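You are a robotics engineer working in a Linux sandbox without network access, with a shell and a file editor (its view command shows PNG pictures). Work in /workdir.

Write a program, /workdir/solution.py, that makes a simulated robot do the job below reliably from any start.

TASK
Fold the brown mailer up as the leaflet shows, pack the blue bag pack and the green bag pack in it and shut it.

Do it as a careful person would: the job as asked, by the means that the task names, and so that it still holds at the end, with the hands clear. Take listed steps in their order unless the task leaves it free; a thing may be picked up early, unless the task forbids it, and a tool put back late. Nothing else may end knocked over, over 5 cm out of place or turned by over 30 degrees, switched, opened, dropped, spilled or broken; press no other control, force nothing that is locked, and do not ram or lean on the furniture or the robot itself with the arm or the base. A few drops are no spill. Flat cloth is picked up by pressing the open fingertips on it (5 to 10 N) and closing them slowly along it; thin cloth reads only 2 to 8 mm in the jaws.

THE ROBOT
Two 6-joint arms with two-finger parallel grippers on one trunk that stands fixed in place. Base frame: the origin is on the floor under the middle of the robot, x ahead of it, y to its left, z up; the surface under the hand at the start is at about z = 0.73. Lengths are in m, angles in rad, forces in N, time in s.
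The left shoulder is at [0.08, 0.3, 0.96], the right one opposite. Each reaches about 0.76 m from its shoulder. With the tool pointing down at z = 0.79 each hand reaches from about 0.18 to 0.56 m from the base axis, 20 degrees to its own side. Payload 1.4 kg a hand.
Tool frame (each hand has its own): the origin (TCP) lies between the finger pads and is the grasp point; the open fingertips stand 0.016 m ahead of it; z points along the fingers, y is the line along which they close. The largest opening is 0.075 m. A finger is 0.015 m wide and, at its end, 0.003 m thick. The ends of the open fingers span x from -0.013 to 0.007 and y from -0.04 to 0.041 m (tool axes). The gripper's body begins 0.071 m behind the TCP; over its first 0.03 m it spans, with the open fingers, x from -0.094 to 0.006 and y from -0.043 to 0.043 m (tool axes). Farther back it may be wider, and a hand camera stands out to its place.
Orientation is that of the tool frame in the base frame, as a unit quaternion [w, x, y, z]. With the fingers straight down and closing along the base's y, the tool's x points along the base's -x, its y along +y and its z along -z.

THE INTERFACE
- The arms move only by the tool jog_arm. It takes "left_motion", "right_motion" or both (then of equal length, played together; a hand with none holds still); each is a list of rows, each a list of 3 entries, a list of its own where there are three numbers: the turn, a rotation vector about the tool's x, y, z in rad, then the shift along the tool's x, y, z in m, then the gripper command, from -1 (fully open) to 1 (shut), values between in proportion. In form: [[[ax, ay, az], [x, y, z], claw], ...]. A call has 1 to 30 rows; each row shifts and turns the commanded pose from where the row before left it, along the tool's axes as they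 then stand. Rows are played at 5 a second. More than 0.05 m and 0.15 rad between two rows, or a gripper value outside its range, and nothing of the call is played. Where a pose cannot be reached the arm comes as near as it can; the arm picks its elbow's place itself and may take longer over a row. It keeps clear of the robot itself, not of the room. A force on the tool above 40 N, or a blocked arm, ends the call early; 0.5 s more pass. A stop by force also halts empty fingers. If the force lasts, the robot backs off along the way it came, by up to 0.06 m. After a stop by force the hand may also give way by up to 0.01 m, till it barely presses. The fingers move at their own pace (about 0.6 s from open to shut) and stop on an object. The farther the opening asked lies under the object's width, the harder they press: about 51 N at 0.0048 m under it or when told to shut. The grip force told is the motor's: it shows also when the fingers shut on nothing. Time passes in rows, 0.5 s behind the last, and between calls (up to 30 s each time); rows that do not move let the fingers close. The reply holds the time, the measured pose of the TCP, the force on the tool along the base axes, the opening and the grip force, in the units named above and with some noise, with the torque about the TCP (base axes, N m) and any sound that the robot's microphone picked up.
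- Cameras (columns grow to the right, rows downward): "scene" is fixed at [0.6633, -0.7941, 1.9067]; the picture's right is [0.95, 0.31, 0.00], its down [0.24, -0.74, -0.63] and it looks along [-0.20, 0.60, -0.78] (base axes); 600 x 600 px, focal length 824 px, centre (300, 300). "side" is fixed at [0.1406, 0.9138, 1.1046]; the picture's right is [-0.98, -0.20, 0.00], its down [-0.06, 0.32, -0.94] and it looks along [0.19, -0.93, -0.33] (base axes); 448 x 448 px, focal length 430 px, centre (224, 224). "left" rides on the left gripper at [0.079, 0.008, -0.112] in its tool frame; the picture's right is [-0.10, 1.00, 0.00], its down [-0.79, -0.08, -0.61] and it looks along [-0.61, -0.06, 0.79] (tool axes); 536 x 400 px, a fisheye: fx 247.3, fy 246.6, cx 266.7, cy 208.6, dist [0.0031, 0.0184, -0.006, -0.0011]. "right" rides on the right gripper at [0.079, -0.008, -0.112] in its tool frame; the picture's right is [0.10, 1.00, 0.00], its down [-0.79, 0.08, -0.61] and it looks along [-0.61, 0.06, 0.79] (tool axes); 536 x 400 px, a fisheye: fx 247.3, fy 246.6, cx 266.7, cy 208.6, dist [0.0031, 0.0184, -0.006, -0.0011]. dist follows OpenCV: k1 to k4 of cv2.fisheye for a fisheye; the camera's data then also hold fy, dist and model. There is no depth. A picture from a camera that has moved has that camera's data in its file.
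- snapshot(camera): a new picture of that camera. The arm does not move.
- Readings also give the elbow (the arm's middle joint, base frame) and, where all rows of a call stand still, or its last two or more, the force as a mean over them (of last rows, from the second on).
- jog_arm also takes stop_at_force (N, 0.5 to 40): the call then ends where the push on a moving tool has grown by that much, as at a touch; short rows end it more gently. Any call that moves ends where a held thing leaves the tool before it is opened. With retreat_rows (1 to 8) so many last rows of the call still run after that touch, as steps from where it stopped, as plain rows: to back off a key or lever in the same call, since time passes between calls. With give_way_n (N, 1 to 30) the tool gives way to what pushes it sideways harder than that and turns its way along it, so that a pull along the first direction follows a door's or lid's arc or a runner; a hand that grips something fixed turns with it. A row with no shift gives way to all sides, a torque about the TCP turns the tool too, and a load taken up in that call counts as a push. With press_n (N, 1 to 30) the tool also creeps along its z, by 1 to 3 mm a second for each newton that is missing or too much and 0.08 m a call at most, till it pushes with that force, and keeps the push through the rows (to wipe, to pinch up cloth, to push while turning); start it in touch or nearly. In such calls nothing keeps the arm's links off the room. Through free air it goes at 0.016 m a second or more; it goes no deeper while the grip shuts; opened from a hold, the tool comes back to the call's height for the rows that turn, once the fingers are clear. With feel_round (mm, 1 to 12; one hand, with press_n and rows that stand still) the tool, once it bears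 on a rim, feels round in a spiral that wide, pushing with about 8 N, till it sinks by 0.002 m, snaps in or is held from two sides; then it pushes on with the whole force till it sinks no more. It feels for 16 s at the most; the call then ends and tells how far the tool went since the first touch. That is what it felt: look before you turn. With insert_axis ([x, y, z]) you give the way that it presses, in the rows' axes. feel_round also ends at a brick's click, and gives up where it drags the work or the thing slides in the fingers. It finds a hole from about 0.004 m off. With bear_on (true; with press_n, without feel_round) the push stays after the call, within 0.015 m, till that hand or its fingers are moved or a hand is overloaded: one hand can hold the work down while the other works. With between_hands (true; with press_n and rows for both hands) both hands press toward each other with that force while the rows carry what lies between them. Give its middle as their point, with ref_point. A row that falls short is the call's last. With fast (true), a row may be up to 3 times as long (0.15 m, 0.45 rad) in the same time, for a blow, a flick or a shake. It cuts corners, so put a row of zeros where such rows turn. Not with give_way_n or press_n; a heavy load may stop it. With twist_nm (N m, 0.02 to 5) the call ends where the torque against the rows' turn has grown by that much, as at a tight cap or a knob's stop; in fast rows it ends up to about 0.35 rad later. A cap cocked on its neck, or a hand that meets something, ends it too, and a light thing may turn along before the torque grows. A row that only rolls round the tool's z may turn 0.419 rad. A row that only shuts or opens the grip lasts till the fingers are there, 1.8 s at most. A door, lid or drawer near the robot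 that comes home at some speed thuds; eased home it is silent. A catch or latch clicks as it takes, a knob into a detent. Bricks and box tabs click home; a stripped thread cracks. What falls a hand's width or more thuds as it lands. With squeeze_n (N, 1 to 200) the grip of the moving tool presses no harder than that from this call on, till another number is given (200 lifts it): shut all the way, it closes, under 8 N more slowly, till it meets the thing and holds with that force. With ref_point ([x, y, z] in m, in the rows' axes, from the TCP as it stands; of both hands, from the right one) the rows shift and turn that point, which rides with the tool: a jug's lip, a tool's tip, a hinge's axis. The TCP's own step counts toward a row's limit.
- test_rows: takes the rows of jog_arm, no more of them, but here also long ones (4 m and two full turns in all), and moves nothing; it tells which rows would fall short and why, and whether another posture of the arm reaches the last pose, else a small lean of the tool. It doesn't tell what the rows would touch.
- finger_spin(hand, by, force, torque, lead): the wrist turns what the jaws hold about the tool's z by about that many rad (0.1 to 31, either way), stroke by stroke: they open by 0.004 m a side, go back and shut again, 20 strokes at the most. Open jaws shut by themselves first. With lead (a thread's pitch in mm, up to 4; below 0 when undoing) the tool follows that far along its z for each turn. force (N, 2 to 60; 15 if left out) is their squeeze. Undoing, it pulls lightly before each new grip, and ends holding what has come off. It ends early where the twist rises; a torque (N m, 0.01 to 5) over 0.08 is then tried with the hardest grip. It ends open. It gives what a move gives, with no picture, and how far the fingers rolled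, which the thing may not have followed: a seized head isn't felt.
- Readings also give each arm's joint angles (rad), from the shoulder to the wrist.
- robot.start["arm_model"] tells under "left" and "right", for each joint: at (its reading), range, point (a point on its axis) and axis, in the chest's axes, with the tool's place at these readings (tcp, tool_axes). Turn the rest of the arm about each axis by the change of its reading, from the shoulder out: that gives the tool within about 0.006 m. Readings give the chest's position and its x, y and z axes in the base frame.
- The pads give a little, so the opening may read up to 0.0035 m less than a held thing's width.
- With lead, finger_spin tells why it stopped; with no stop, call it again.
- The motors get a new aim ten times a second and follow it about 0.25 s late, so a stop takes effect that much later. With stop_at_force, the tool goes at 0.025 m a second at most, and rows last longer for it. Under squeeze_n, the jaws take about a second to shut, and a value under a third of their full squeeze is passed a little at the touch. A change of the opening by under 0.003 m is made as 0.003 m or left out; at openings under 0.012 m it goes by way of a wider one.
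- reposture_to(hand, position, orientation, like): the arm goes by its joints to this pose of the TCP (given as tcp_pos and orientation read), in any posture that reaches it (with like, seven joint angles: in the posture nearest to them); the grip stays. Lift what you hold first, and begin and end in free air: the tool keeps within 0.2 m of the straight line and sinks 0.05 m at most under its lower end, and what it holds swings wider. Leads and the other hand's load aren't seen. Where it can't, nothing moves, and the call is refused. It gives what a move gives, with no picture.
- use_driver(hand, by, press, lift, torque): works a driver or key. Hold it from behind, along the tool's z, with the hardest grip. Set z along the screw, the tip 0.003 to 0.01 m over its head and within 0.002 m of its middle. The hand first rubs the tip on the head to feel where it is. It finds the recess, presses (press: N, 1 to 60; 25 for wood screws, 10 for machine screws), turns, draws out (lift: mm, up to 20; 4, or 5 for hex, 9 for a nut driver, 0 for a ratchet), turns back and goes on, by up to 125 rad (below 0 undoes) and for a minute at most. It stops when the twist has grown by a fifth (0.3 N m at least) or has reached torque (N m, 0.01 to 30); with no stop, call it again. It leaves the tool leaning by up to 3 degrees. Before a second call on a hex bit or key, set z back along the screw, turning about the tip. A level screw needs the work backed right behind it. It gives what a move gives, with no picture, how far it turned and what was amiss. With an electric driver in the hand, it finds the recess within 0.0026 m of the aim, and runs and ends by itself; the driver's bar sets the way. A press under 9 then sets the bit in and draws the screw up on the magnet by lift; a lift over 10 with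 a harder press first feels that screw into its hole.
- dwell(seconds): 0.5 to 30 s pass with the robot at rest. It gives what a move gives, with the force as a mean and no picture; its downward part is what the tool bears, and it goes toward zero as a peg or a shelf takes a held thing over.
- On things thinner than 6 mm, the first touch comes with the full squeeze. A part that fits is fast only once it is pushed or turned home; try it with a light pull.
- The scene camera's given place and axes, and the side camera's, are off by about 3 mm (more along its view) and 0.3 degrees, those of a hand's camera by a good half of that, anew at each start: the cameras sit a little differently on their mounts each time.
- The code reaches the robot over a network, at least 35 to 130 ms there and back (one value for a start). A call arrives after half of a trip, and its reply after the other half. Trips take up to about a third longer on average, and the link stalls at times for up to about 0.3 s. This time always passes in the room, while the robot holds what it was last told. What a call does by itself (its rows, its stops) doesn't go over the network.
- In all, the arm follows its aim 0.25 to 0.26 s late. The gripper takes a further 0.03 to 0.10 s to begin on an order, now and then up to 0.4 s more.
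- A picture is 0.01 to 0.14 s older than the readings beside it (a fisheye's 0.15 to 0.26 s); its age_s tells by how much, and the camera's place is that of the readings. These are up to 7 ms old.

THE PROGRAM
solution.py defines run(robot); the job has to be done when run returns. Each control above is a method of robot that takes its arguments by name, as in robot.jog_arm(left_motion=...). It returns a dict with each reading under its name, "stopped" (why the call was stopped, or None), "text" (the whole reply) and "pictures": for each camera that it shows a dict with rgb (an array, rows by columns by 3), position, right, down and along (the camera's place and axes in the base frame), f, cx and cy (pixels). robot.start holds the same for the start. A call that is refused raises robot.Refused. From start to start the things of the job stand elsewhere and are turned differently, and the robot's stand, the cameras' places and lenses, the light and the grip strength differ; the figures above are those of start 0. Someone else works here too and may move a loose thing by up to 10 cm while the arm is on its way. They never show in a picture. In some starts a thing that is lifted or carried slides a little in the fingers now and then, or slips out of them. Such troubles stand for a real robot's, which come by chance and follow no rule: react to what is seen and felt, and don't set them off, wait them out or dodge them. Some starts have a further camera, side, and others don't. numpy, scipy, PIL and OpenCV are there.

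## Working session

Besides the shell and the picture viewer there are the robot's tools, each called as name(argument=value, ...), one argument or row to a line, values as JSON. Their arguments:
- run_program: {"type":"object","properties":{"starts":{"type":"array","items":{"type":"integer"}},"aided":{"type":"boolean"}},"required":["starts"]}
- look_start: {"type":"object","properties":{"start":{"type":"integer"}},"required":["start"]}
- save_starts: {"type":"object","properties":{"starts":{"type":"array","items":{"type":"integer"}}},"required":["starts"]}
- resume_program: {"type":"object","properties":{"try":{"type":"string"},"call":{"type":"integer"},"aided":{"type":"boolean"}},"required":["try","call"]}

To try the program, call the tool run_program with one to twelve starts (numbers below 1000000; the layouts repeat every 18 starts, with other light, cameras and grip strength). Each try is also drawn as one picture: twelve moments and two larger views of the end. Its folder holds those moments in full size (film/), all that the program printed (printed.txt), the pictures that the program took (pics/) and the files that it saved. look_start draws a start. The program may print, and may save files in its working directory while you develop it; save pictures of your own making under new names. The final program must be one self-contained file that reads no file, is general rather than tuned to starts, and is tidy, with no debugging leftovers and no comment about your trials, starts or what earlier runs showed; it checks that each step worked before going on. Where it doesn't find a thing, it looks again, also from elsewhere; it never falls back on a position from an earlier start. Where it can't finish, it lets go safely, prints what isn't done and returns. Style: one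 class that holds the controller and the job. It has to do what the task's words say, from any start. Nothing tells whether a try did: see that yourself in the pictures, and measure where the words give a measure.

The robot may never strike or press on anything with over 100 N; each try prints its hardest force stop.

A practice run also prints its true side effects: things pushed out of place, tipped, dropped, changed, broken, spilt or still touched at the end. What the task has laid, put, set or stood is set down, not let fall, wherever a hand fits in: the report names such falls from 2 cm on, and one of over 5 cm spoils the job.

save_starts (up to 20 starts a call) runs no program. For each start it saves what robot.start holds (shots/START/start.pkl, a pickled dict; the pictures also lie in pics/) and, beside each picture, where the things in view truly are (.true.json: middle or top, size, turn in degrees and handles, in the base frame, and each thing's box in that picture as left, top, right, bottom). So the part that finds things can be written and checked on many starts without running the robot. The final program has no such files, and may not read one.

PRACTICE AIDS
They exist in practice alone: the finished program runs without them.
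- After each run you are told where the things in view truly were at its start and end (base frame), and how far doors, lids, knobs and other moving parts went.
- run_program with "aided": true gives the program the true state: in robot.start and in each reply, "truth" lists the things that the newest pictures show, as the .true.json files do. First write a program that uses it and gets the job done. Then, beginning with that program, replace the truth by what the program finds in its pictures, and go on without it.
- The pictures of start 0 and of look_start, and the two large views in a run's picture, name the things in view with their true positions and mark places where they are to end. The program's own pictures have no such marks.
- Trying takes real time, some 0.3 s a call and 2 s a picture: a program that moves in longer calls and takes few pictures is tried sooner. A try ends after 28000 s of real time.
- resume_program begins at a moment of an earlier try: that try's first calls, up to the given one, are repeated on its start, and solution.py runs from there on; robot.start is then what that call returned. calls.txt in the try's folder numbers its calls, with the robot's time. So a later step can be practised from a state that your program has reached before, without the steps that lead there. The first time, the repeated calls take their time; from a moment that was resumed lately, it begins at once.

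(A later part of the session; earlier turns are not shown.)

```bash
cd /workdir; cat src/2_sight.py src/3_survey.py
```

```text
    # ----------------------------------------------------------------------- sight

    def picture(self, camera):
        """A picture with its camera's pose, its colours as shares of brightness, and what blocks it."""
        lens = self.robot.snapshot(camera=camera)['pictures'][camera]
        rgb = cv2.GaussianBlur(lens['rgb'].astype(np.float32), (0, 0), 0.7)
        total = rgb.sum(2) + 40
        view = SimpleNamespace(lens=lens, light=total / 3, tint=rgb / total[..., None],
                               warmth=(rgb[..., 0] - rgb[..., 2]) / total,
                               origin=(np.array(lens['position']) - [0, 0, TABLE]) * 1000,
                               axes=np.array([lens['right'], lens['down'], lens['along']]).T)
        for hand, name in NAME.items():
            if name == camera:
                p, R = self.read_pose(hand)
                q = self.read_joints(hand)
                view.arm = hand, q, self.target[hand] - q, R.T @ (lens['position'] - p), R.T @ view.axes
                view.origin, view.axes = self.camera_pose(*view.arm)
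        rays = pixel_rays(view, 4)
        ground = view.origin - rays * view.origin[2] / np.minimum(rays[..., 2:], -0.01)
        bench = (np.abs(ground[..., :2] - [450, 0]) < [250, 480]).all(-1)
        clear, bench = (cv2.resize(np.float32(mask), rgb.shape[1::-1]) > 0.6
                        for mask in (~self.blocked(view.origin, rays), bench))
        view.clear = np.float32(clear & (view.light > 30))
        table = np.percentile(np.r_[view.warmth[bench & clear], 0], 25)
        view.card = np.float32(np.clip((view.warmth - table - 0.075) / 0.025, -1, 1) * view.clear)
        return view

    def camera_pose(self, hand, q, lag, offset, axes, error=None):
        e = self.error[hand] if error is None else error
        p, R = self.sensed_pose(hand, q, lag, e)
        return (p + R @ (offset + axes @ e[12:15]) - [0, 0, TABLE]) * 1000, R @ axes @ rot(e[15:18])

    def blocked(self, origin, rays):
        """Which rays from a camera meet the arms or the robot's stand."""
        balls = np.vstack([self.balls(hand, self.read_joints(hand), self.read_width(hand)) for hand in NAME]) - [*origin, 0]
        x, y, z, radius = balls[np.linalg.norm(balls[:, :3], axis=1) > balls[:, 3] + 5].T
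        along = np.clip(rays @ [x, y, z], 0, None)
        hidden = (x ** 2 + y ** 2 + z ** 2 - along ** 2 < (radius + 3) ** 2).any(-1)
        for height in (50, 90, 130):
            level = origin + rays * min(height - origin[2], 0) / np.minimum(rays[..., 2:], -0.01)
            hidden |= (level[..., 0] < 175) & (np.abs(level[..., 1]) < 440)
        return hidden

    @staticmethod
    def plan_view(view, grid, image):
        """An image's values at the points of a grid, less their median; NaN where they are hidden."""
        pixels = project(view, grid)
        values, hidden = sample(image, pixels), ~(sample(view.clear, pixels) > 0.5)
        values[hidden] = np.nan
        return values if hidden.all() else values - np.nanmedian(values, axis=(0, 1))

    @staticmethod
    def card_map(views, grid):
        """Summed over the views: +1 where a point shows brown card, -1 where it does not, 0 where it is hidden."""
        return sum(np.nan_to_num(sample(view.card, project(view, grid))) for view in views)

    @staticmethod
    def rims(place, angles):
        """Points along the edges of both faces of every panel, in the base frame, and the edges' directions."""
        turn, parts = spin(place[2]), []
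        for name, (R, t) in panel_poses(angles).items():
            parts += [((points @ R.T + t) @ turn.T + [*place[:2], 0], along @ (turn @ R).T) for points, along in RIMS[name]]
        return [np.vstack(part) for part in zip(*parts)]

    def find_edges(self, view, place, angles, reach):
        """Where the outline that the mailer should show against the table is really seen."""
        points, along = self.rims(place, angles)
        cover, pixels = silhouette(view, points), project(view, points)
        scale = view.lens['f'] / np.linalg.norm(view.origin - points, axis=1, keepdims=True)
        along = project(view, points + along) - pixels
        length = np.linalg.norm(along, axis=1, keepdims=True)
        index = np.tile(np.flatnonzero(length > 0.35 * scale), 2)
        normal = along[index, ::-1] / length[index] * np.repeat([(1, -1), (-1, 1)], len(index) // 2, axis=0)
        beyond = pixels[index, None] + (normal * np.maximum(3 * scale[index], 2))[:, None] * np.array([[1], [1.6], [2.2]])
        bare = ((sample(cover, beyond) < 0.5) & (sample(view.clear, beyond) > 0.5)).all(1)
        index, normal = index[bare], normal[bare]
        apart = (pixels[index] - pixels[index, None]) @ [1, 1j] / (normal @ [1, 1j] * scale[index, 0])[:, None]
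        outdone = (np.abs(apart.imag) < 3.5) & (apart.real > 0.1) & (apart.real < 10) & (normal @ normal.T > 0.7)
        index, normal = index[~outdone.any(1)], normal[~outdone.any(1)]
        if not len(index):
            return index, normal, normal, np.zeros(0, bool)
        grain, steps = np.maximum(1.2 * scale[index], 1), np.arange(-reach - 1.5, reach + 1.6, 0.5)
        lines = pixels[index, None] + (normal * grain)[:, None] * steps[:, None]
        warmth, light = sample(view.warmth, lines), sample(view.light, lines)
        drop = np.nan_to_num(warmth[:, :-4] - warmth[:, 4:]) * (light[:, 4:] > 35)
        peak = drop[:, 1:-1].argmax(1) + 1
        before, top, after = (drop[np.arange(len(peak)), peak + i] for i in (-1, 0, 1))
        offset = steps[peak + 2] + np.clip((before - after) / np.minimum(before - 2 * top + after, -1e-6) / 4, -0.5, 0.5)
        return index, pixels[index] + normal * grain * offset[:, None], normal / grain, top > 0.03

    def fit_outline(self, scene, spread, reaches):
        """Fit the variables of `scene`, which gives views, place and angles, to the edges seen.

        Returns the variables, the share of the outline that agrees, and its length in points."""
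        x = np.zeros(len(spread))
        for reach in reaches:
            views, place, angles = scene(x)
            edges = [self.find_edges(view, place, angles, reach) for view in views]
            strong = np.concatenate([edge[3] for edge in edges])

            def misses(x):
                views, place, angles = scene(x)
                points = self.rims(place, angles)[0]
                return np.concatenate([((project(view, points[index]) - seen) * normal).sum(1)
                                       for view, (index, seen, normal, _) in zip(views, edges)])

            miss, slope = jacobian(misses, x, spread)
            prior, step = 1 + reach ** 2 / 10, np.zeros(len(x))
            for _ in range(4):
                weighted = slope.T * strong / (1 + ((miss + slope @ step) / max(0.6, reach / 5)) ** 2)
                step = -np.linalg.solve(weighted @ slope + prior * np.eye(len(x)), weighted @ miss + prior * x / spread)
            x = x + step * spread
        agree = strong & (np.abs(misses(x)) < 1.5)
        return x, agree.sum() / max(len(agree), 1), len(agree)

    def fit_place(self, views, place, angles, reaches, loose=()):
        """Refine the mailer's place, and the angles of the `loose` panels."""
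        def scene(x):
            return views, place + x[:3], {**angles, **{name: angles[name] + change for name, change in zip(loose, x[3:])}}

        x, share, count = self.fit_outline(scene, np.array([10, 10, 4] + [5] * len(loose), float), reaches)
        return (*scene(x)[1:], share, count)

    @staticmethod
    def search(grid, layers, turns):
        """Best place and turn for square patterns on their maps, and its share of the top score."""
        size = len(layers[0][1])
        best = (-np.inf,)
        for turn in turns:
            matrix = cv2.getRotationMatrix2D((size // 2, size // 2), float(turn), 1)
            scores = sum(cv2.matchTemplate(np.float32(image), cv2.warpAffine(np.float32(pattern), matrix, (size, size)),
                                           cv2.TM_CCORR) for image, pattern in layers)
            _, score, _, (column, row) = cv2.minMaxLoc(scores)
            best = max(best, (score, *grid[row + size // 2, column + size // 2, :2], turn))
        return np.array(best[1:], float), best[0] / sum(np.abs(pattern).sum() for _, pattern in layers)

    def search_flat(self, views):
        """The place at which the flat blank best covers the card seen in the views."""
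        grid, patch = plan_grid(6, -150, 1050, 600), plan_grid(6, -300, 301, 300)
        card = self.card_map(views, grid)
        return self.search(grid, [(card, flat_shape(patch) * 2.0 - flat_shape(patch, 30))], range(-180, 180, 4))[0]

    def search_near(self, views):
        """The place, within a push of the known one, at which the mailer best lies on the card seen."""
        points = np.vstack([(rim_points(PANELS[name][3], inset=5)[0] @ R.T + t)[::4]
                            for name, (R, t) in panel_poses(self.angle).items()])
        shifts = plan_grid(8, -144, 145, 144).reshape(-1, 1, 3) + [*self.place[:2], 0]
        best = (-np.inf,)
        for turn in self.place[2] + np.arange(-60, 61, 5):
            cards = [self.card_map([view], shifts + points @ spin(turn).T) for view in views]
            scores = sum(np.minimum(card, 3 * card).sum(1) for card in cards)
            best = max(best, (scores.max(), *shifts[scores.argmax(), 0, :2], turn))
        return np.array(best[1:])

    def search_fold(self, views, place, angles, name):
        """The angle at which a panel best explains the card seen; where several do, the nearest to the known one."""
        def score(angle):
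            rims = self.rims(place, {**angles, name: angle})[0]
            area = sum((silhouette(view, rims) * view.card).sum() *
                       (np.linalg.norm(view.origin - rims[0]) / view.lens['f']) ** 2 for view in views)
            return area - 12 * abs(angle - angles[name])

        return float(max([angles[name], *range(0, 121, 8)], key=score))

    def search_pack(self, name, view, near=None, top=17, half=27.5):
        """A pack's place and how well it matches: a coloured band between two white ends."""
        if near is None:
            step, grid, turns = 4, plan_grid(4, 80, 850, 680, top - 4), range(0, 180, 6)
        else:
            step, turns = 1.5, near[2] + np.arange(-20, 21, 2)
            grid = plan_grid(step, -130, 130, 130, top) + [*near[:2], 0]
        strength = self.plan_view(view, grid, view.tint) @ PACK_TINT[name]
        colour = np.nan_to_num(np.clip((strength - 0.035) / 0.015, -1, 1))
        white = np.nan_to_num(np.clip(self.plan_view(view, grid, np.log(view.light)) / 0.3, -1, 1))
        x, y, _ = np.abs(np.moveaxis(plan_grid(step, -72, 73, 72), -1, 0))
        band, ring, ends = (x < 38) & (y < half), (x < 46) & (y < half + 7.5), (x > 40) & (x < 56) & (y < half - 1.5)
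        return self.search(grid, [(colour, band * 2.0 - ring), (white, ends * 0.7)], turns)

    def fit_camera(self, view, reaches):
        """The view as it must have been taken for the mailer to lie at its known place."""
        def scene(x):
            turn, moved = rot(x[3:] * DEG), SimpleNamespace(**vars(view))
            moved.origin, moved.axes = view.origin + x[:3], turn @ view.axes
            return [moved], self.place, self.angle

        x, share, count = self.fit_outline(scene, np.array([15, 15, 10, 4, 4, 4.0]), reaches)
        return scene(x)[0][0], share, count

    def look(self, *unknown):
        """Measure where the mailer is and how its `unknown` panels and its lid stand."""
        loose = list(dict.fromkeys(unknown + self.loose))

        def fits(place):
            angles = dict(self.angle)
            rough = self.fit_place(views, place, angles, (14, 10, 7))[0]
            for name in unknown:
                angles[name] = self.search_fold(views, rough, angles, name)
            starts = [{**angles, name: angles[name] + change} for name in loose[:2] for change in (-7, 7)]
            return [self.fit_place(views, place, start, (14, 10, 7, 5, 3, 2, 2), loose) for start in [angles] + starts]

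        hands = [hand for hand in NAME if hand != self.holder]
        for ahead in (310, 400, 250):
            self.park(*hands, ahead=ahead)
            views = [self.picture(camera) for camera in ['scene'] + [NAME[hand] for hand in hands]]
            found = fits(self.place)
            if max(fit[2] for fit in found) < 0.75:
                found += fits(self.search_near(views))
            best = max(fit[2] for fit in found)
            place, angles, share, count = next(fit for fit in found if fit[2] > best - 0.03)
            self.report('look', place, angles, share, count, unknown)
            if share > 0.5 and count > 60:
                self.place, self.angle = place, angles
                return
        raise Trouble('the mailer is not seen')

    # ---------------------------------------------------------------------- survey

    def find_room(self, views):
        """How far ahead the leaflet stands, from the brown drawings on it; sets the working depth."""
        grid = plan_grid(4, self.place[0], 1000, 400)
        on_blank = flat_shape((grid - [*self.place[:2], 0]) @ spin(self.place[2]), 25)
        brown = cv2.erode(np.uint8(self.card_map(views, grid) > 0.5), np.ones((3, 3))) & ~on_blank
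        rows = np.flatnonzero(np.cumsum(brown.sum(1)) > 12)
        self.limit = grid[rows[0], 0, 0] - 20 if len(rows) else self.blank_middle()[0] + 260
        self.depth = float(np.interp(self.limit, (640, 690, 800, 840), (400, 435, 435, 465)))

    def blank_middle(self):
        return self.place[:2] + spin(self.place[2])[:2] @ BLANK_MIDDLE

    def find_blank(self):
        """Set the flat blank's place from new pictures; if it is hidden, move the arms and look again."""
        for y in (400, 520, 250, 400):
            views = [self.picture('scene')]
            place, _, share, count = self.fit_place(views, self.search_flat(views), self.angle, (8, 5, 3, 2, 2))
            self.report('blank', place, share, count)
            if share > 0.6 and count > 100:
                self.place = place
                return views
            self.go({hand: self.free((300, hand * y, 230), (0,)) for hand in NAME}, rest=2)
        raise Trouble('the flat mailer is not found')

    def calibrate(self, hand, turns):
        """Learn an arm's errors from pictures of the blank, taken with the hand in several attitudes."""
        x, y = self.blank_middle()
        x, y = np.clip(x - 20, 340, self.limit - 190), y + hand * 30
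        azimuth = np.arctan2(y - hand * 300, x - 80) / DEG

        def pose(heel, roll, pitch):
            legs = [self.free(np.array([x, y, 100]) - back * spin(azimuth)[:, 0],
                              (azimuth + hand * heel * share, hand * roll * share, pitch), 75)
                    for share in (1, 0.8, 0.6, 0.4) for back in (0, 40, 80, 120, 160)]
            return next((leg for leg in legs if self.ease(hand, leg) > 0.15), legs[-1])

        self.sightings[hand] = []
        for turn in turns + [None]:
            self.go({hand: pose(*turn) if turn else self.aside(hand)}, rest=4)
            view = self.picture(NAME[hand])
            seen, share, count = self.fit_camera(view, (24, 17, 12, 8, 5, 3, 2, 2)[2 * (len(self.sightings[hand]) > 1):])
            self.report('camera', seen.origin - view.origin, rotvec(seen.axes @ view.axes.T) / DEG, share, count)
            if share > 0.6 and count > 60:
                self.sightings[hand].append((view.arm, seen.origin, seen.axes))
                self.refit_arm(hand)
        return len(self.sightings[hand]) > 0.75 * len(turns)

    def refit_arm(self, hand):
        """Fit the arm's errors to its sightings; straight ahead of its shoulder it reads nearly true."""
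        ahead = np.array([0.4, hand * 0.3, 0.85])
        q = self.unchain(self.links[hand], ahead, DOWN)

        def misses(error):
            parts = [(error - ERROR_MEAN) / ERROR_SPREAD, (self.true_pose(hand, q, error)[0] - ahead) / 0.004]
            for arm, origin, axes in self.sightings[hand]:
                p, R = self.camera_pose(*arm, error)
                parts += [(p - origin) / 0.7, rotvec(R @ axes.T) / (0.2 * DEG)]
            return np.concatenate(parts)

        for _ in range(2):
            miss, slope = jacobian(misses, self.error[hand], ERROR_SPREAD)
            self.error[hand] = self.error[hand] - ERROR_SPREAD * np.linalg.lstsq(slope, miss, rcond=None)[0]

    def calibrate_arms(self, turns):
        """Calibrate both arms against the scene camera; repeat it if the blank was moved meanwhile."""
        for _ in range(3):
            before = self.place
            good = [self.calibrate(hand, turns) for hand in NAME]
            self.find_blank()
            if all(good) and np.abs(self.place - before).max() < 2:
                return
        raise Trouble('the hand cameras do not agree with the scene camera')

    def survey(self):
        self.park(LEFT, RIGHT)
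        self.find_room(self.find_blank())
        self.calibrate_arms(SURVEY_TURNS[:3])

    def drag_blank(self, goal):
        """Press the blank with both hands and slide it toward `goal`."""
        grid = plan_grid(10, -110, 270, 210).reshape(-1, 3)
        grid = grid[flat_shape(grid, -22)]
        places = np.linspace(self.place, goal, 13)
        halfway = grid @ spin(places[6, 2]).T + [*places[6, :2], 0]
        middle = halfway.mean(0)
        hover, stroke = {}, {}
        for hand in NAME:
            point = grid[np.argmin(np.hypot(1.5 * (halfway[:, 0] - self.depth - 10), halfway[:, 1] - middle[1] - hand * 170))]
            path = [spin(place[2]) @ point + [*place[:2], 3] for place in places]
            turn, press = (-hand * 65, 0, -25), np.array([0, 0, -8.0])
            hover[hand] = self.free(path[0] + [0, 0, 40], turn, 0)
            stroke[hand] = ([self.spot(path[0], turn, rows=5), self.spot(path[0], turn, push=press, rows=3)] +
                            [self.spot(b, turn, push=press + 4.5 * (b - a) / (np.linalg.norm(b - a) + 0.3), rows=1)
                             for a, b in zip(path, path[1:])] +
                            [self.spot(path[-1], turn, push=press, rows=2), self.spot(path[-1], turn, rows=2),
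                             self.spot(path[-1] + [0, 0, 40], turn, rows=3), self.aside(hand)])
        self.go(hover)
        self.go(stroke)

    def align_blank(self):
        """Bring the blank before the robot, its lid ahead and to one side."""
        self.park(LEFT, RIGHT)
        self.find_blank()
        side = LEFT if wrap(self.place[2]) > 0 else RIGHT
        goal = np.array([self.depth, -side * 40, side * 62])
        outline = self.rims(np.zeros(3), self.angle)[0]
        for _ in range(16):
            turn = wrap(goal[2] - self.place[2])
            if abs(turn) < 5 and np.abs(goal - self.place)[:2].max() < 18:
                self.mirror = side
                return
            heading = self.place[2] + np.clip(turn, -35, 35)
            shift = goal[:2] + spin(goal[2])[:2] @ BLANK_MIDDLE - self.blank_middle()
            x, y = self.blank_middle() + np.clip(shift, -70, 70) - spin(heading)[:2] @ BLANK_MIDDLE
            x = min(x, max(self.limit, self.depth + 225) - (outline @ spin(heading)[0]).max())
            self.drag_blank((x, y, heading))
            self.find_blank()
        raise Trouble('the mailer cannot be brought before the robot')

    # ----------------------------------------------------------------------- packs

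    def find_pack(self, name, hand):
        """Search the table for a pack, first on one hand's side, and return its place."""
        views, height = [], 200 + self.angle['back'] / 2
        for side, x, y in ((hand, 420, 350), (hand, 290, 400), (hand, 450, 170), (-hand, 420, 350), (-hand, 290, 400)):
            self.go({side: self.free((x, side * y, height), (0, 0, -8), 75), -side: self.aside(-side)}, rest=3)
            for camera in (NAME[side], 'scene'):
                views.append(self.picture(camera))
                place, score = self.search_pack(name, views[-1])
                self.report('pack', name, place, score)
                if score > 0.62:
                    return place
        place, score = max((self.search_pack(name, view, top=45, half=12) for view in views), key=lambda found: found[1])
        self.report('edge', name, place, score)
        if score > 0.5:
            self.topple_pack(place)
        raise Trouble(f'the {name} pack is not found lying flat')

    def topple_pack(self, place):
        """Lay a pack that stands on its edge flat again, toward the middle of the table."""
        hand, top, across = LEFT if place[1] > 0 else RIGHT, np.r_[place[:2], 40], spin(place[2])[:, 1]
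        across *= np.sign(across[:2] @ ((self.depth, hand * 300) - place[:2]))
        turn = self.pack_grasp(hand, place)[1]
        self.go({hand: self.free(top - 40 * across + [0, 0, 50], turn, 0), -hand: self.aside(-hand)})
        self.go({hand: [self.spot(top - 40 * across, turn), self.spot(top + 25 * across, turn, pace=6),
                        self.spot(top + 25 * across + [0, 0, 50], turn)]})

    def pack_grasp(self, hand, place):
        """How easily the jaws lie across a pack, and the best attitude for it."""
        return max((min(0.25, *(self.ease(hand, self.spot((*place[:2], z), (heel, 0, pitch), 75)) for z in (4, 70))) -
                    abs(pitch + 20) / 300, (wrap(heel), 0, pitch))
                   for heel in (place[2], place[2] + 180) for pitch in (-30, -20, -5, 10))

    def grip_pack(self, name, hand, place):
        """Come down on a pack, looking at it on the way, and close the jaws on it."""
        def sight(height, **more):
            point = np.r_[place[:2], height]
            self.go({hand: dict(self.spot(point, turn, 75), **more)}, rest=4)
            seen, score = self.search_pack(name, self.picture(NAME[hand]), place)
            self.report('near', name, seen, score)
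            return seen, score, point - self.where(hand)[0]

        for _ in range(6):
            ease, turn = self.pack_grasp(hand, place)
            if ease < 0.08:
                self.shove_pack(hand, place)
                place = self.find_pack(name, hand)
                continue
            seen, score, _ = sight(70, swing=True, pace=0.035)
            if score < 0.58 or np.hypot(*(seen - place)[:2]) > 20:
                place = seen if score >= 0.58 else self.find_pack(name, hand)
                continue
            place, turn = seen, (turn[0] + wrap(2 * (seen[2] - turn[0])) / 2, *turn[1:])
            seen, score, miss = sight(32, pace=0.01)
            point = np.r_[place[:2] + np.clip(miss[:2], -12, 12), 0]
            if score > 0.4 and np.hypot(*(seen - place)[:2]) < 12:
                self.go({hand: self.spot(point + [0, 0, 5], turn, pace=6)}, rest=2)
                self.trace('astride', hand)
                if self.where(hand)[0][2] < 12:
                    self.go({hand: self.spot(point + [0, 0, 5], turn, 0, rows=7)}, squeeze_n=10)
                    self.trace('gripped', hand)
                    if 50 < self.read_width(hand) < 60:
                        return point, turn
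            self.go({hand: [self.spot(*self.where(hand), 75, rows=4), self.spot(point + [0, 0, 70], turn)]}, squeeze_n=200)
        raise Trouble(f'the {name} pack cannot be gripped')

    def shove_pack(self, hand, place):
        """Slide a pack that lies too near or too far for a grip toward an easy place, with the fingertips on it."""
        top, way = np.r_[place[:2], 17], np.r_[(400, hand * 330) - place[:2], 0]
        way /= np.linalg.norm(way)
        heel = np.arctan2(place[1] - hand * 300, place[0] - 80) / DEG
        turn = max(((heel + swerve, 0, pitch) for swerve in (0, -70, 70) for pitch in (-40, -10, 15)),
                   key=lambda turn: min(self.ease(hand, self.spot(top + [0, 0, z], turn, 0)) for z in (0, 40)))
        self.go({hand: self.free(top + [0, 0, 40], turn, 0)})
        self.go({hand: [self.spot(top, turn, pace=7), self.spot(top, turn, push=(0, 0, -5), rows=3),
                        self.spot(top + 70 * way, turn, push=2 * way - [0, 0, 5], pace=10),
                        self.spot(top + 70 * way + [0, 0, 60], turn)]})

    def move_pack_aside(self, name, hand):
        """Lay a pack well to the side, where the folding does not reach it and a hand takes it easily."""
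        place = self.find_pack(name, hand)
        hand = LEFT if place[1] > 0 else RIGHT
        goal = np.array([self.depth - 25, hand * 470, 0])
        if any(np.hypot(*(goal - other)[:2]) < 130 for other in self.packs.values()):
            goal += [120, -hand * 40, 0]
        for _ in range(4):
            if abs(place[1]) > 400 and place[0] < goal[0] + 60 and self.pack_grasp(hand, place)[0] > 0.2:
                self.packs[name] = place
                return
            point, turn = self.grip_pack(name, hand, place)
            final = (0, 0, turn[2])
            self.go({hand: [self.spot(point + [0, 0, 15], turn), self.spot(goal + [0, 0, 15], final),
                            self.spot(goal + [0, 0, 4], final, pace=7)]}, rest=1)
            self.trace('aside', hand)
            self.go({hand: [self.spot(goal + [0, 0, 4], final, 75, rows=4), self.spot(goal + [0, 0, 70], final)]},
                    rest=3, squeeze_n=200)
            place, score = self.search_pack(name, self.picture(NAME[hand]), goal * [1, 1, 0])
            self.report('laid', name, place, score)
            if score < 0.58:
                place = self.find_pack(name, hand)
        raise Trouble(f'the {name} pack cannot be moved aside')
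```

```bash
cd /workdir; cat src/5_walls.py src/6_sides.py
```

```text
    # -------------------------------------------------------- front and back walls

    def on_wall(self, crease, along, radius, slope, lean, width=0, press=0, moment=0, bend=0, **more):
        """Jaws on a wall whose crease lies at X = crease and which rises at `slope` from -X, or on its ear, bent by `bend`.

        `press` keeps the crease on the table while `moment` bends the wall over the base."""
        up = np.array([-np.cos(slope * DEG), 0, np.sin(slope * DEG)])
        ear = rot(up * bend * DEG)
        through = (crease - np.sign(crease) * 1000 * moment / max(press, 1), np.clip(along, -75, 75), 0)
        return self.leg((crease, 90, 1.5) + radius * up + (along - 90) * ear[:, 1], ear @ attitude(-90, 90 - slope, -lean),
                        width, push=(0, 0, -press), at=through, **more)

    def check_grip(self, hand, what):
        self.trace('grip ' + what, hand)
        if not 1 < self.read_width(hand) < 9:
            raise Trouble(f'the {what} is not in the jaws')

    def take_front_wall(self, hand, along):
        def jaws(radius, width, **more):
            return self.on_wall(-54, along + (radius - 32) * np.tan(30 * DEG), radius, self.angle['front'], 30, width, **more)

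        self.go({hand: dict(jaws(110, 56), swing=True)})
        self.go({hand: [jaws(75, 56), jaws(48, 56 if self.angle['front'] > 60 else 36, pace=10), jaws(44, 30, rows=2),
                        jaws(32, 26, pace=7), jaws(32, 0, rows=4)]})
        self.check_grip(hand, 'front wall')
        self.holder, self.held_place = hand, self.place

    def slide(self, hand, grip, place, lift=0):
        """Slide the mailer to `place`; `grip` gives the holding hand's leg for a lift and a place."""
        change = np.subtract(place, self.held_place)
        count = int(max(np.hypot(*change[:2]) / 30, abs(change[2]) / 8)) + 1
        self.go({hand: [grip(lift, place=self.held_place + change * i / count) for i in range(count + 1)] +
                       [grip(0, place=place, rows=2)]})
        self.place = self.held_place = np.array(place, float)

    def carry(self, along, slope, place, lift=4):
        """Slide the mailer to `place` by its front wall."""
        self.slide(self.holder, lambda up, **more: self.on_wall(-54, along, 32 + up, slope, 30, **more), place, lift)

    def start_front_wall(self):
        """One hand pinches the flat wall's edge up a little, the other slips under and folds it."""
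        self.align_blank()
        lifter, folder = self.mirror, -self.mirror
        inset, tilt = ((-44, 3.5), (-46.5, 4.5), (-42, 4.5), (-45, 2.5), (-48, 5.5))[self.attempt]

        def lift(roll, width, push=(0, 0, 0), height=6, rows=3):
            return self.leg((inset, 45, height), (-90, roll, -12), width, fingertip(1, max(width, 70)), push, rows=rows)

        def wedge(x, height=3.5, **more):
            return self.leg((x, -66, height), (-90, 66, 0), 26, fingertip(-1, 24), **more)

        def fold(slope, lift=0, width=0, **more):
            return self.on_wall(-54, -66, 41 + lift, slope, 0, width, **more)

        self.go({lifter: dict(lift(tilt, 75, height=70, rows=None), swing=True), folder: dict(wedge(-150, 70), swing=True)})
        self.go({lifter: [lift(tilt, 75, height=20), lift(tilt, 75, rows=4)],
                 folder: [wedge(-140, 22, rows=3), wedge(-135, 12, rows=3)]})
        self.go({lifter: lift(tilt, 75, (0, 0, -17), rows=4)})
        self.go({lifter: lift(tilt, 54, (2, 0, -17), rows=5)}, squeeze_n=7)
        self.go({lifter: lift(-6, 54, (2, 0, -17), rows=5)})
        self.trace('pinch', lifter)
        if self.read_width(lifter) < 54.8:
            raise Trouble('the edge of the front wall is not pinched')
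        self.go({lifter: lift(-8, 54, (2, 0, -17), rows=1), folder: wedge(-130, push=(0, 0, -2), rows=4)})
        self.go({folder: wedge(-93, push=(1.8, 0, -2), rows=5)})
        self.trace('wedge', folder)
        self.go({folder: self.leg((-92.5, -66, 15.5), (-90, 66, 0), 0, rows=4)}, rest=2)
        self.check_grip(folder, 'front wall')
        self.go({folder: fold(28, press=6, moment=0.35, rows=3)})
        self.go({lifter: [lift(-6, 75), lift(-15, 75, height=70, rows=None), self.aside(lifter)]}, squeeze_n=200)
        self.go({folder: [fold(slope, press=7, moment=0.35) for slope in (45, 60, 75, 90)]})
        self.wait(8)
        self.go({folder: [fold(70, press=4, moment=0.2), fold(50)]})
        self.held_place = self.place
        self.slide(folder, lambda up, **more: fold(50, up, **more), (self.depth, -self.mirror * 30, self.mirror * 90), 4)
        self.go({folder: [fold(50, 0, 24, rows=3), fold(50, 59, 24)]})

    def turn_blank(self, y, turn):
        """Hold the front wall from the side away from the lid, and slide the mailer round."""
        if not self.holder:
            self.take_front_wall(-self.mirror, -25)
        self.carry(-25, self.angle['front'], (self.depth, self.mirror * y, self.mirror * turn))

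    def start_back_wall(self):
        """One hand keeps the back wall flat while the other swings the base up by the front wall."""
        def swung(angle, pull=4.0):
            a, slope = angle * DEG, 50 + angle * 0.6
            hinge = np.array([54 - 108 * np.cos(a), -25, 1.5 + 108 * np.sin(a)])
            point = hinge + 32 * np.array([-np.cos(slope * DEG), 0, np.sin(slope * DEG)])
            return self.leg(point, (-90, 90 - slope, -30), 0, push=pull * np.array([np.sin(a), 0, np.cos(a)]), at=hinge)

        def press(back, force=0, **more):
            return self.leg((70 + 0.65 * back, -20, 4 + back), (-90, -33, 0), 0, push=(0, 0, -force), **more)

        self.turn_blank(-70, 103)
        holder, presser = self.holder, -self.holder
        self.go({presser: [dict(press(80), swing=True), press(15), press(0, rows=3), press(0, 18, rows=5)]})
        self.go({holder: [swung(angle) for angle in range(10, 81, 10)]})
        self.wait(25)
        self.trace('swung', holder, presser)
        self.go({holder: [swung(angle, (angle - 40) / 10) for angle in range(70, 39, -10)]})
        self.go({presser: [press(0, rows=3), press(80), self.aside(presser)]})
        self.go({holder: [swung(angle, 0) for angle in range(30, -1, -10)]})
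        self.check_grip(holder, 'front wall')

    def stand_front_wall(self):
        """Bend the front wall far over the base, so that it springs back to upright."""
        def fold(slope, press):
            return self.on_wall(-54, -25, 32, slope, 30, press=press, moment=press * 0.055)

        if not self.holder:
            self.turn_blank(-70, 103)
        self.go({self.holder: [fold(slope, 8) for slope in range(67, 148, 10)]})
        self.wait(25)
        self.go({self.holder: [fold(135, 6), fold(120, 4), fold(105, 2), fold(90, 0)]})
        self.check_grip(self.holder, 'front wall')
        self.angle['front'] = 87
        self.turn_blank(-100, 40)
        self.look()

    def stand_back_wall(self):
        """Do the same with the back wall, holding it by an ear."""
        folder = self.mirror

        def fold(angle, width=0, back=0, press=0, **more):
            return self.on_wall(54, 121 + back * np.sin(56 * DEG), 34 + back * np.cos(56 * DEG), 180 - angle, 56,
                                width, press, press * 0.055, np.interp(angle, (115, 155), (0, -24)), **more)

        if not self.holder and self.angle['back'] < 65:
            self.turn_blank(-100, 40)
            self.look()
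        start = self.angle['back']
        self.go({folder: [dict(fold(start, 50, 110), swing=True), fold(start, 50, 50), fold(start, 40, pace=10),
                          fold(start, rows=5)]})
        self.check_grip(folder, 'back ear')
        if self.holder:
            self.go({self.holder: [self.on_wall(-54, along, radius, 70, 30, width, rows=4, place=self.held_place)
                                   for along, radius, width in ((-25, 32, 0), (-25, 32, 30), (10, 95, 30))] +
                                  [self.aside(self.holder)]})
        self.angle['front'] = 81
        self.holder, self.held_place = None, self.place
        self.go({folder: [fold(angle, press=8) for angle in (55, 65, 75)]})
        self.slide(folder, lambda _, **more: fold(72, **more), (min(self.depth, 430), -folder * 130, 0))
        self.go({folder: [fold(angle, press=8) for angle in range(89, 160, 10)]})
        self.wait(25)
        self.snap('scene')
        self.trace('over', folder)
        self.go({folder: [fold(145, press=7), fold(131, press=5), fold(117, press=3), fold(103, press=1), fold(89)]})
        self.slide(folder, lambda _, **more: fold(89, **more), (430, 0, 0))
        self.go({folder: [fold(89, 30, rows=4), fold(89, 30, 70)]})

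    # --------------------------------------------------------- ears and side walls

    def front_grip(self, tip=0, press=14):
        """The holder's leg that keeps the front wall upright, the mailer tipped toward the holder's side."""
        turn, pivot = rot([-tip * DEG, 0, 0]), np.array([0, 93, 0])
        return self.leg(pivot + turn @ ((-54, 48, 33.5) - pivot), turn @ attitude(-90, 0, -30), 0, push=(0, 0, -press),
                        at=(-54, 93 if tip else 35, 0), rows=4, place=self.held_place, mirror=self.holder)

    def take_box(self, hand):
        """Have a hand grip the upright front wall on its own side."""
        if self.holder != hand:
            if self.place[2] * hand < -20:
                self.turn_box(-hand, 0, 0)
            if self.holder:
                self.release_box()
                self.look()
            self.mirror = hand
            self.go({hand: dict(self.on_wall(-80, 130, 140, 88, 25, 44), swing=True)})
            self.take_front_wall(hand, 48)
            self.angle['front'] = 89
        self.mirror = hand

    def release_box(self):
        def jaws(crease, along, radius, width, **more):
            return self.on_wall(crease, along, radius, 89, 30, width, place=self.held_place, mirror=hand, **more)

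        hand, self.holder = self.holder, None
        self.go({hand: [jaws(-54, 48, 32, 0, rows=3), jaws(-54, 48, 32, 30, rows=4), jaws(-54, 70, 100, 30)]})
        if self.place[2] * hand > 30:
            self.go({hand: [self.free((275, hand * y, 170), (-hand * 90,)) for y in (-40, 120)]})
        else:
            self.go({hand: jaws(-80, 130, 140, 30)})

    def hold_box(self, hand):
        """Have a hand keep the mailer pressed on the table, square to the robot, for the other to work on."""
        if self.holder != hand:
            self.take_box(hand)
            self.carry(48, 90, (430, 0, 0), lift=2)
            self.go({hand: self.front_grip()})
            self.look()
        self.mirror = -hand

    def turn_box(self, hand, y, turn):
        """Turn the mailer so that its lid stands out of a wrist's way, and let go of it."""
        if self.holder or np.abs(self.place - (440, hand * y, hand * turn)).max() > 15:
            self.take_box(hand)
            self.carry(48, 90, (440, hand * y, hand * turn), lift=2)
            self.release_box()
            self.look()

    def fold_ear(self, hand, end):
        """Sweep an ear (end -1 front, +1 back) far inward with the shut fingertips."""
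        def sweep(angle, clear=4, radius=31, height=18, force=0, **more):
            a = angle * DEG
            along, outward = np.array([-end * np.sin(a), np.cos(a), 0]), np.array([end * np.cos(a), np.sin(a), 0])
            point = np.array([end * 55, 90, height]) + radius * along + clear * outward
            roll = np.interp(angle, (30, 130), (0, -30)) if end > 0 else 0
            return self.leg(point, (86, roll, 24), 0, push=-force * outward, **more)

        self.hold_box(-hand)
        self.go({hand: [dict(sweep(0, 26, 80, 90), swing=True), sweep(0, 26, 45, 30), sweep(0, 20)]})
        self.go({hand: [sweep(angle, force=1.2) for angle in np.linspace(10, 142 + 6 * end, 11)]}, rest=2)
        self.trace('ear', hand)
        self.wait(25)
        self.go({hand: [sweep(120), sweep(90), sweep(90, 50, height=40), sweep(90, 90, height=90)]})

    def nudge_back_wall(self, hand):
        """Push the back wall upright from behind, reaching in under the lid's wing."""
        def finger(x, out=0, **more):
            return self.leg((x, 74 + out, 30 + out / 2), (0, -67, -15), 0, **more)

        self.go({hand: [dict(finger(70, 110), swing=True), finger(88, 40), finger(88),
                        finger(57, push=(-1.5, 0, 0), pace=6)]}, rest=2)
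        self.trace('nudged', hand)
        self.go({hand: [finger(75, rows=3), finger(65, 110)]})
        self.angle['back'] = 88
        self.look()

    def roll_side(self, hand):
        """Lift a side flap by its edge, stand it up, roll it over the ears and seat it."""
        def finger(y, z, roll, pitch, width, force=(0, 0), **more):
            return self.leg((-10, y, z), (0, roll, pitch), width, fingertip(-1, width), push=(0, *force), **more)

        def lift(angle, force=1.0, **more):
            c, s = np.cos(angle * DEG), np.sin(angle * DEG)
            return finger(93 + 100 * c, 100 * s, np.interp(angle, (45, 90), (-45, -10)), np.interp(angle, (10, 60), (0, -36)),
                          np.interp(angle, (60, 90), (0, 20)), (-force * s, force * c), **more)

        def over(angle, radius=40, **more):
            c, s = np.cos(angle * DEG), np.sin(angle * DEG)
            y = 89 - radius * s + 2 * c
            width = np.clip(np.interp(angle, (90, 135), (108, 97)) - y, 12, 62)
            return finger(y, 60 + radius * c + 2 * s, np.interp(angle, (90, 160), (-10, 0)), -36, width,
                          (-2.5 * c, -2.5 * s), **more)

        def astride(angle, force=1.5):
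            c, s = np.cos(angle * DEG), np.sin(angle * DEG)
            return self.leg((-10, 93 + 42 * c + 3 * s, 42 * s), (0, max(angle - 112, -62), np.interp(angle, (40, 90), (-10, -36))),
                            66, fingertip(1, 66), push=(0, -force * s, force * c), pace=10)

        self.hold_box(-hand)
        for _ in range(2):
            if self.angle['back'] < 86:
                self.nudge_back_wall(hand)
        if self.angle['top', hand] + self.angle['inner', hand] > 70 and self.angle['outer', hand] > 30:
            self.go({hand: [dict(finger(150, 130, -62, -10, 66), swing=True), finger(150, 85, -62, -10, 66)] +
                           [astride(angle) for angle in (35, 50, 65, 78, 90)]})
            self.snap(NAME[hand])
            self.trace('astride', hand)
        else:
            self.go({-hand: [self.front_grip(0, 2), self.front_grip(9, 2)],
                     hand: [dict(finger(260, 70, -45, 0, 0), swing=True), finger(245, 12, -45, 0, 0)]})
            self.go({hand: lift(6, 0, pace=10)})
            self.go({-hand: self.front_grip(), hand: lift(14, rows=4)})
            self.trace('under', hand)
            self.go({hand: [lift(angle) for angle in (25, 35, 45, 55, 67, 80, 92)] + [over(20)]})
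            self.trace('up', hand)
            self.go({hand: [over(angle, pace=10) for angle in (35, 50, 65, 80, 95)]})
        self.go({hand: [over(angle, pace=10) for angle in (110, 125, 140, 155, 170)]})
        self.snap(NAME[hand])
        self.trace('over', hand)
        self.seat_side(hand)

    def seat_side(self, hand):
        """Squeeze the rolled side flat low down, then stroke it downward till its two tabs click."""
        def jaws(height, width, press=0, **more):
            return self.leg((-10, 96, height), (0, 0, -36), width, fingertip(1, max(width, 10)), (0, 0, -press), **more)

        self.sounds.clear()
        for _ in range(3):
            self.go({hand: [jaws(28, 38, rows=4), jaws(16, 38, rows=6), jaws(18, 0, rows=7)]}, squeeze_n=200)
            self.trace('squeezed', hand)
            if not 5 < self.read_width(hand) < 17:
                raise Trouble('the rolled side is not in the jaws')
            with suppress(Trouble):
                self.go({hand: [jaws(18, 0, rows=2), jaws(10, 0, 15, rows=8), jaws(10, 0, 15, rows=2)]}, squeeze_n=8)
            self.snap(NAME[hand])
            self.trace('stroked', hand)
            self.go({hand: jaws(14, 0, rows=4), -hand: self.front_grip()})
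            if ' '.join(self.sounds).count('click') >= 2:
                self.go({hand: [jaws(16, 28, rows=4), self.leg((-50, 91, 90), (0, 0, -36), 28)]}, squeeze_n=200)
                return
        raise Trouble('the tabs do not click')
```

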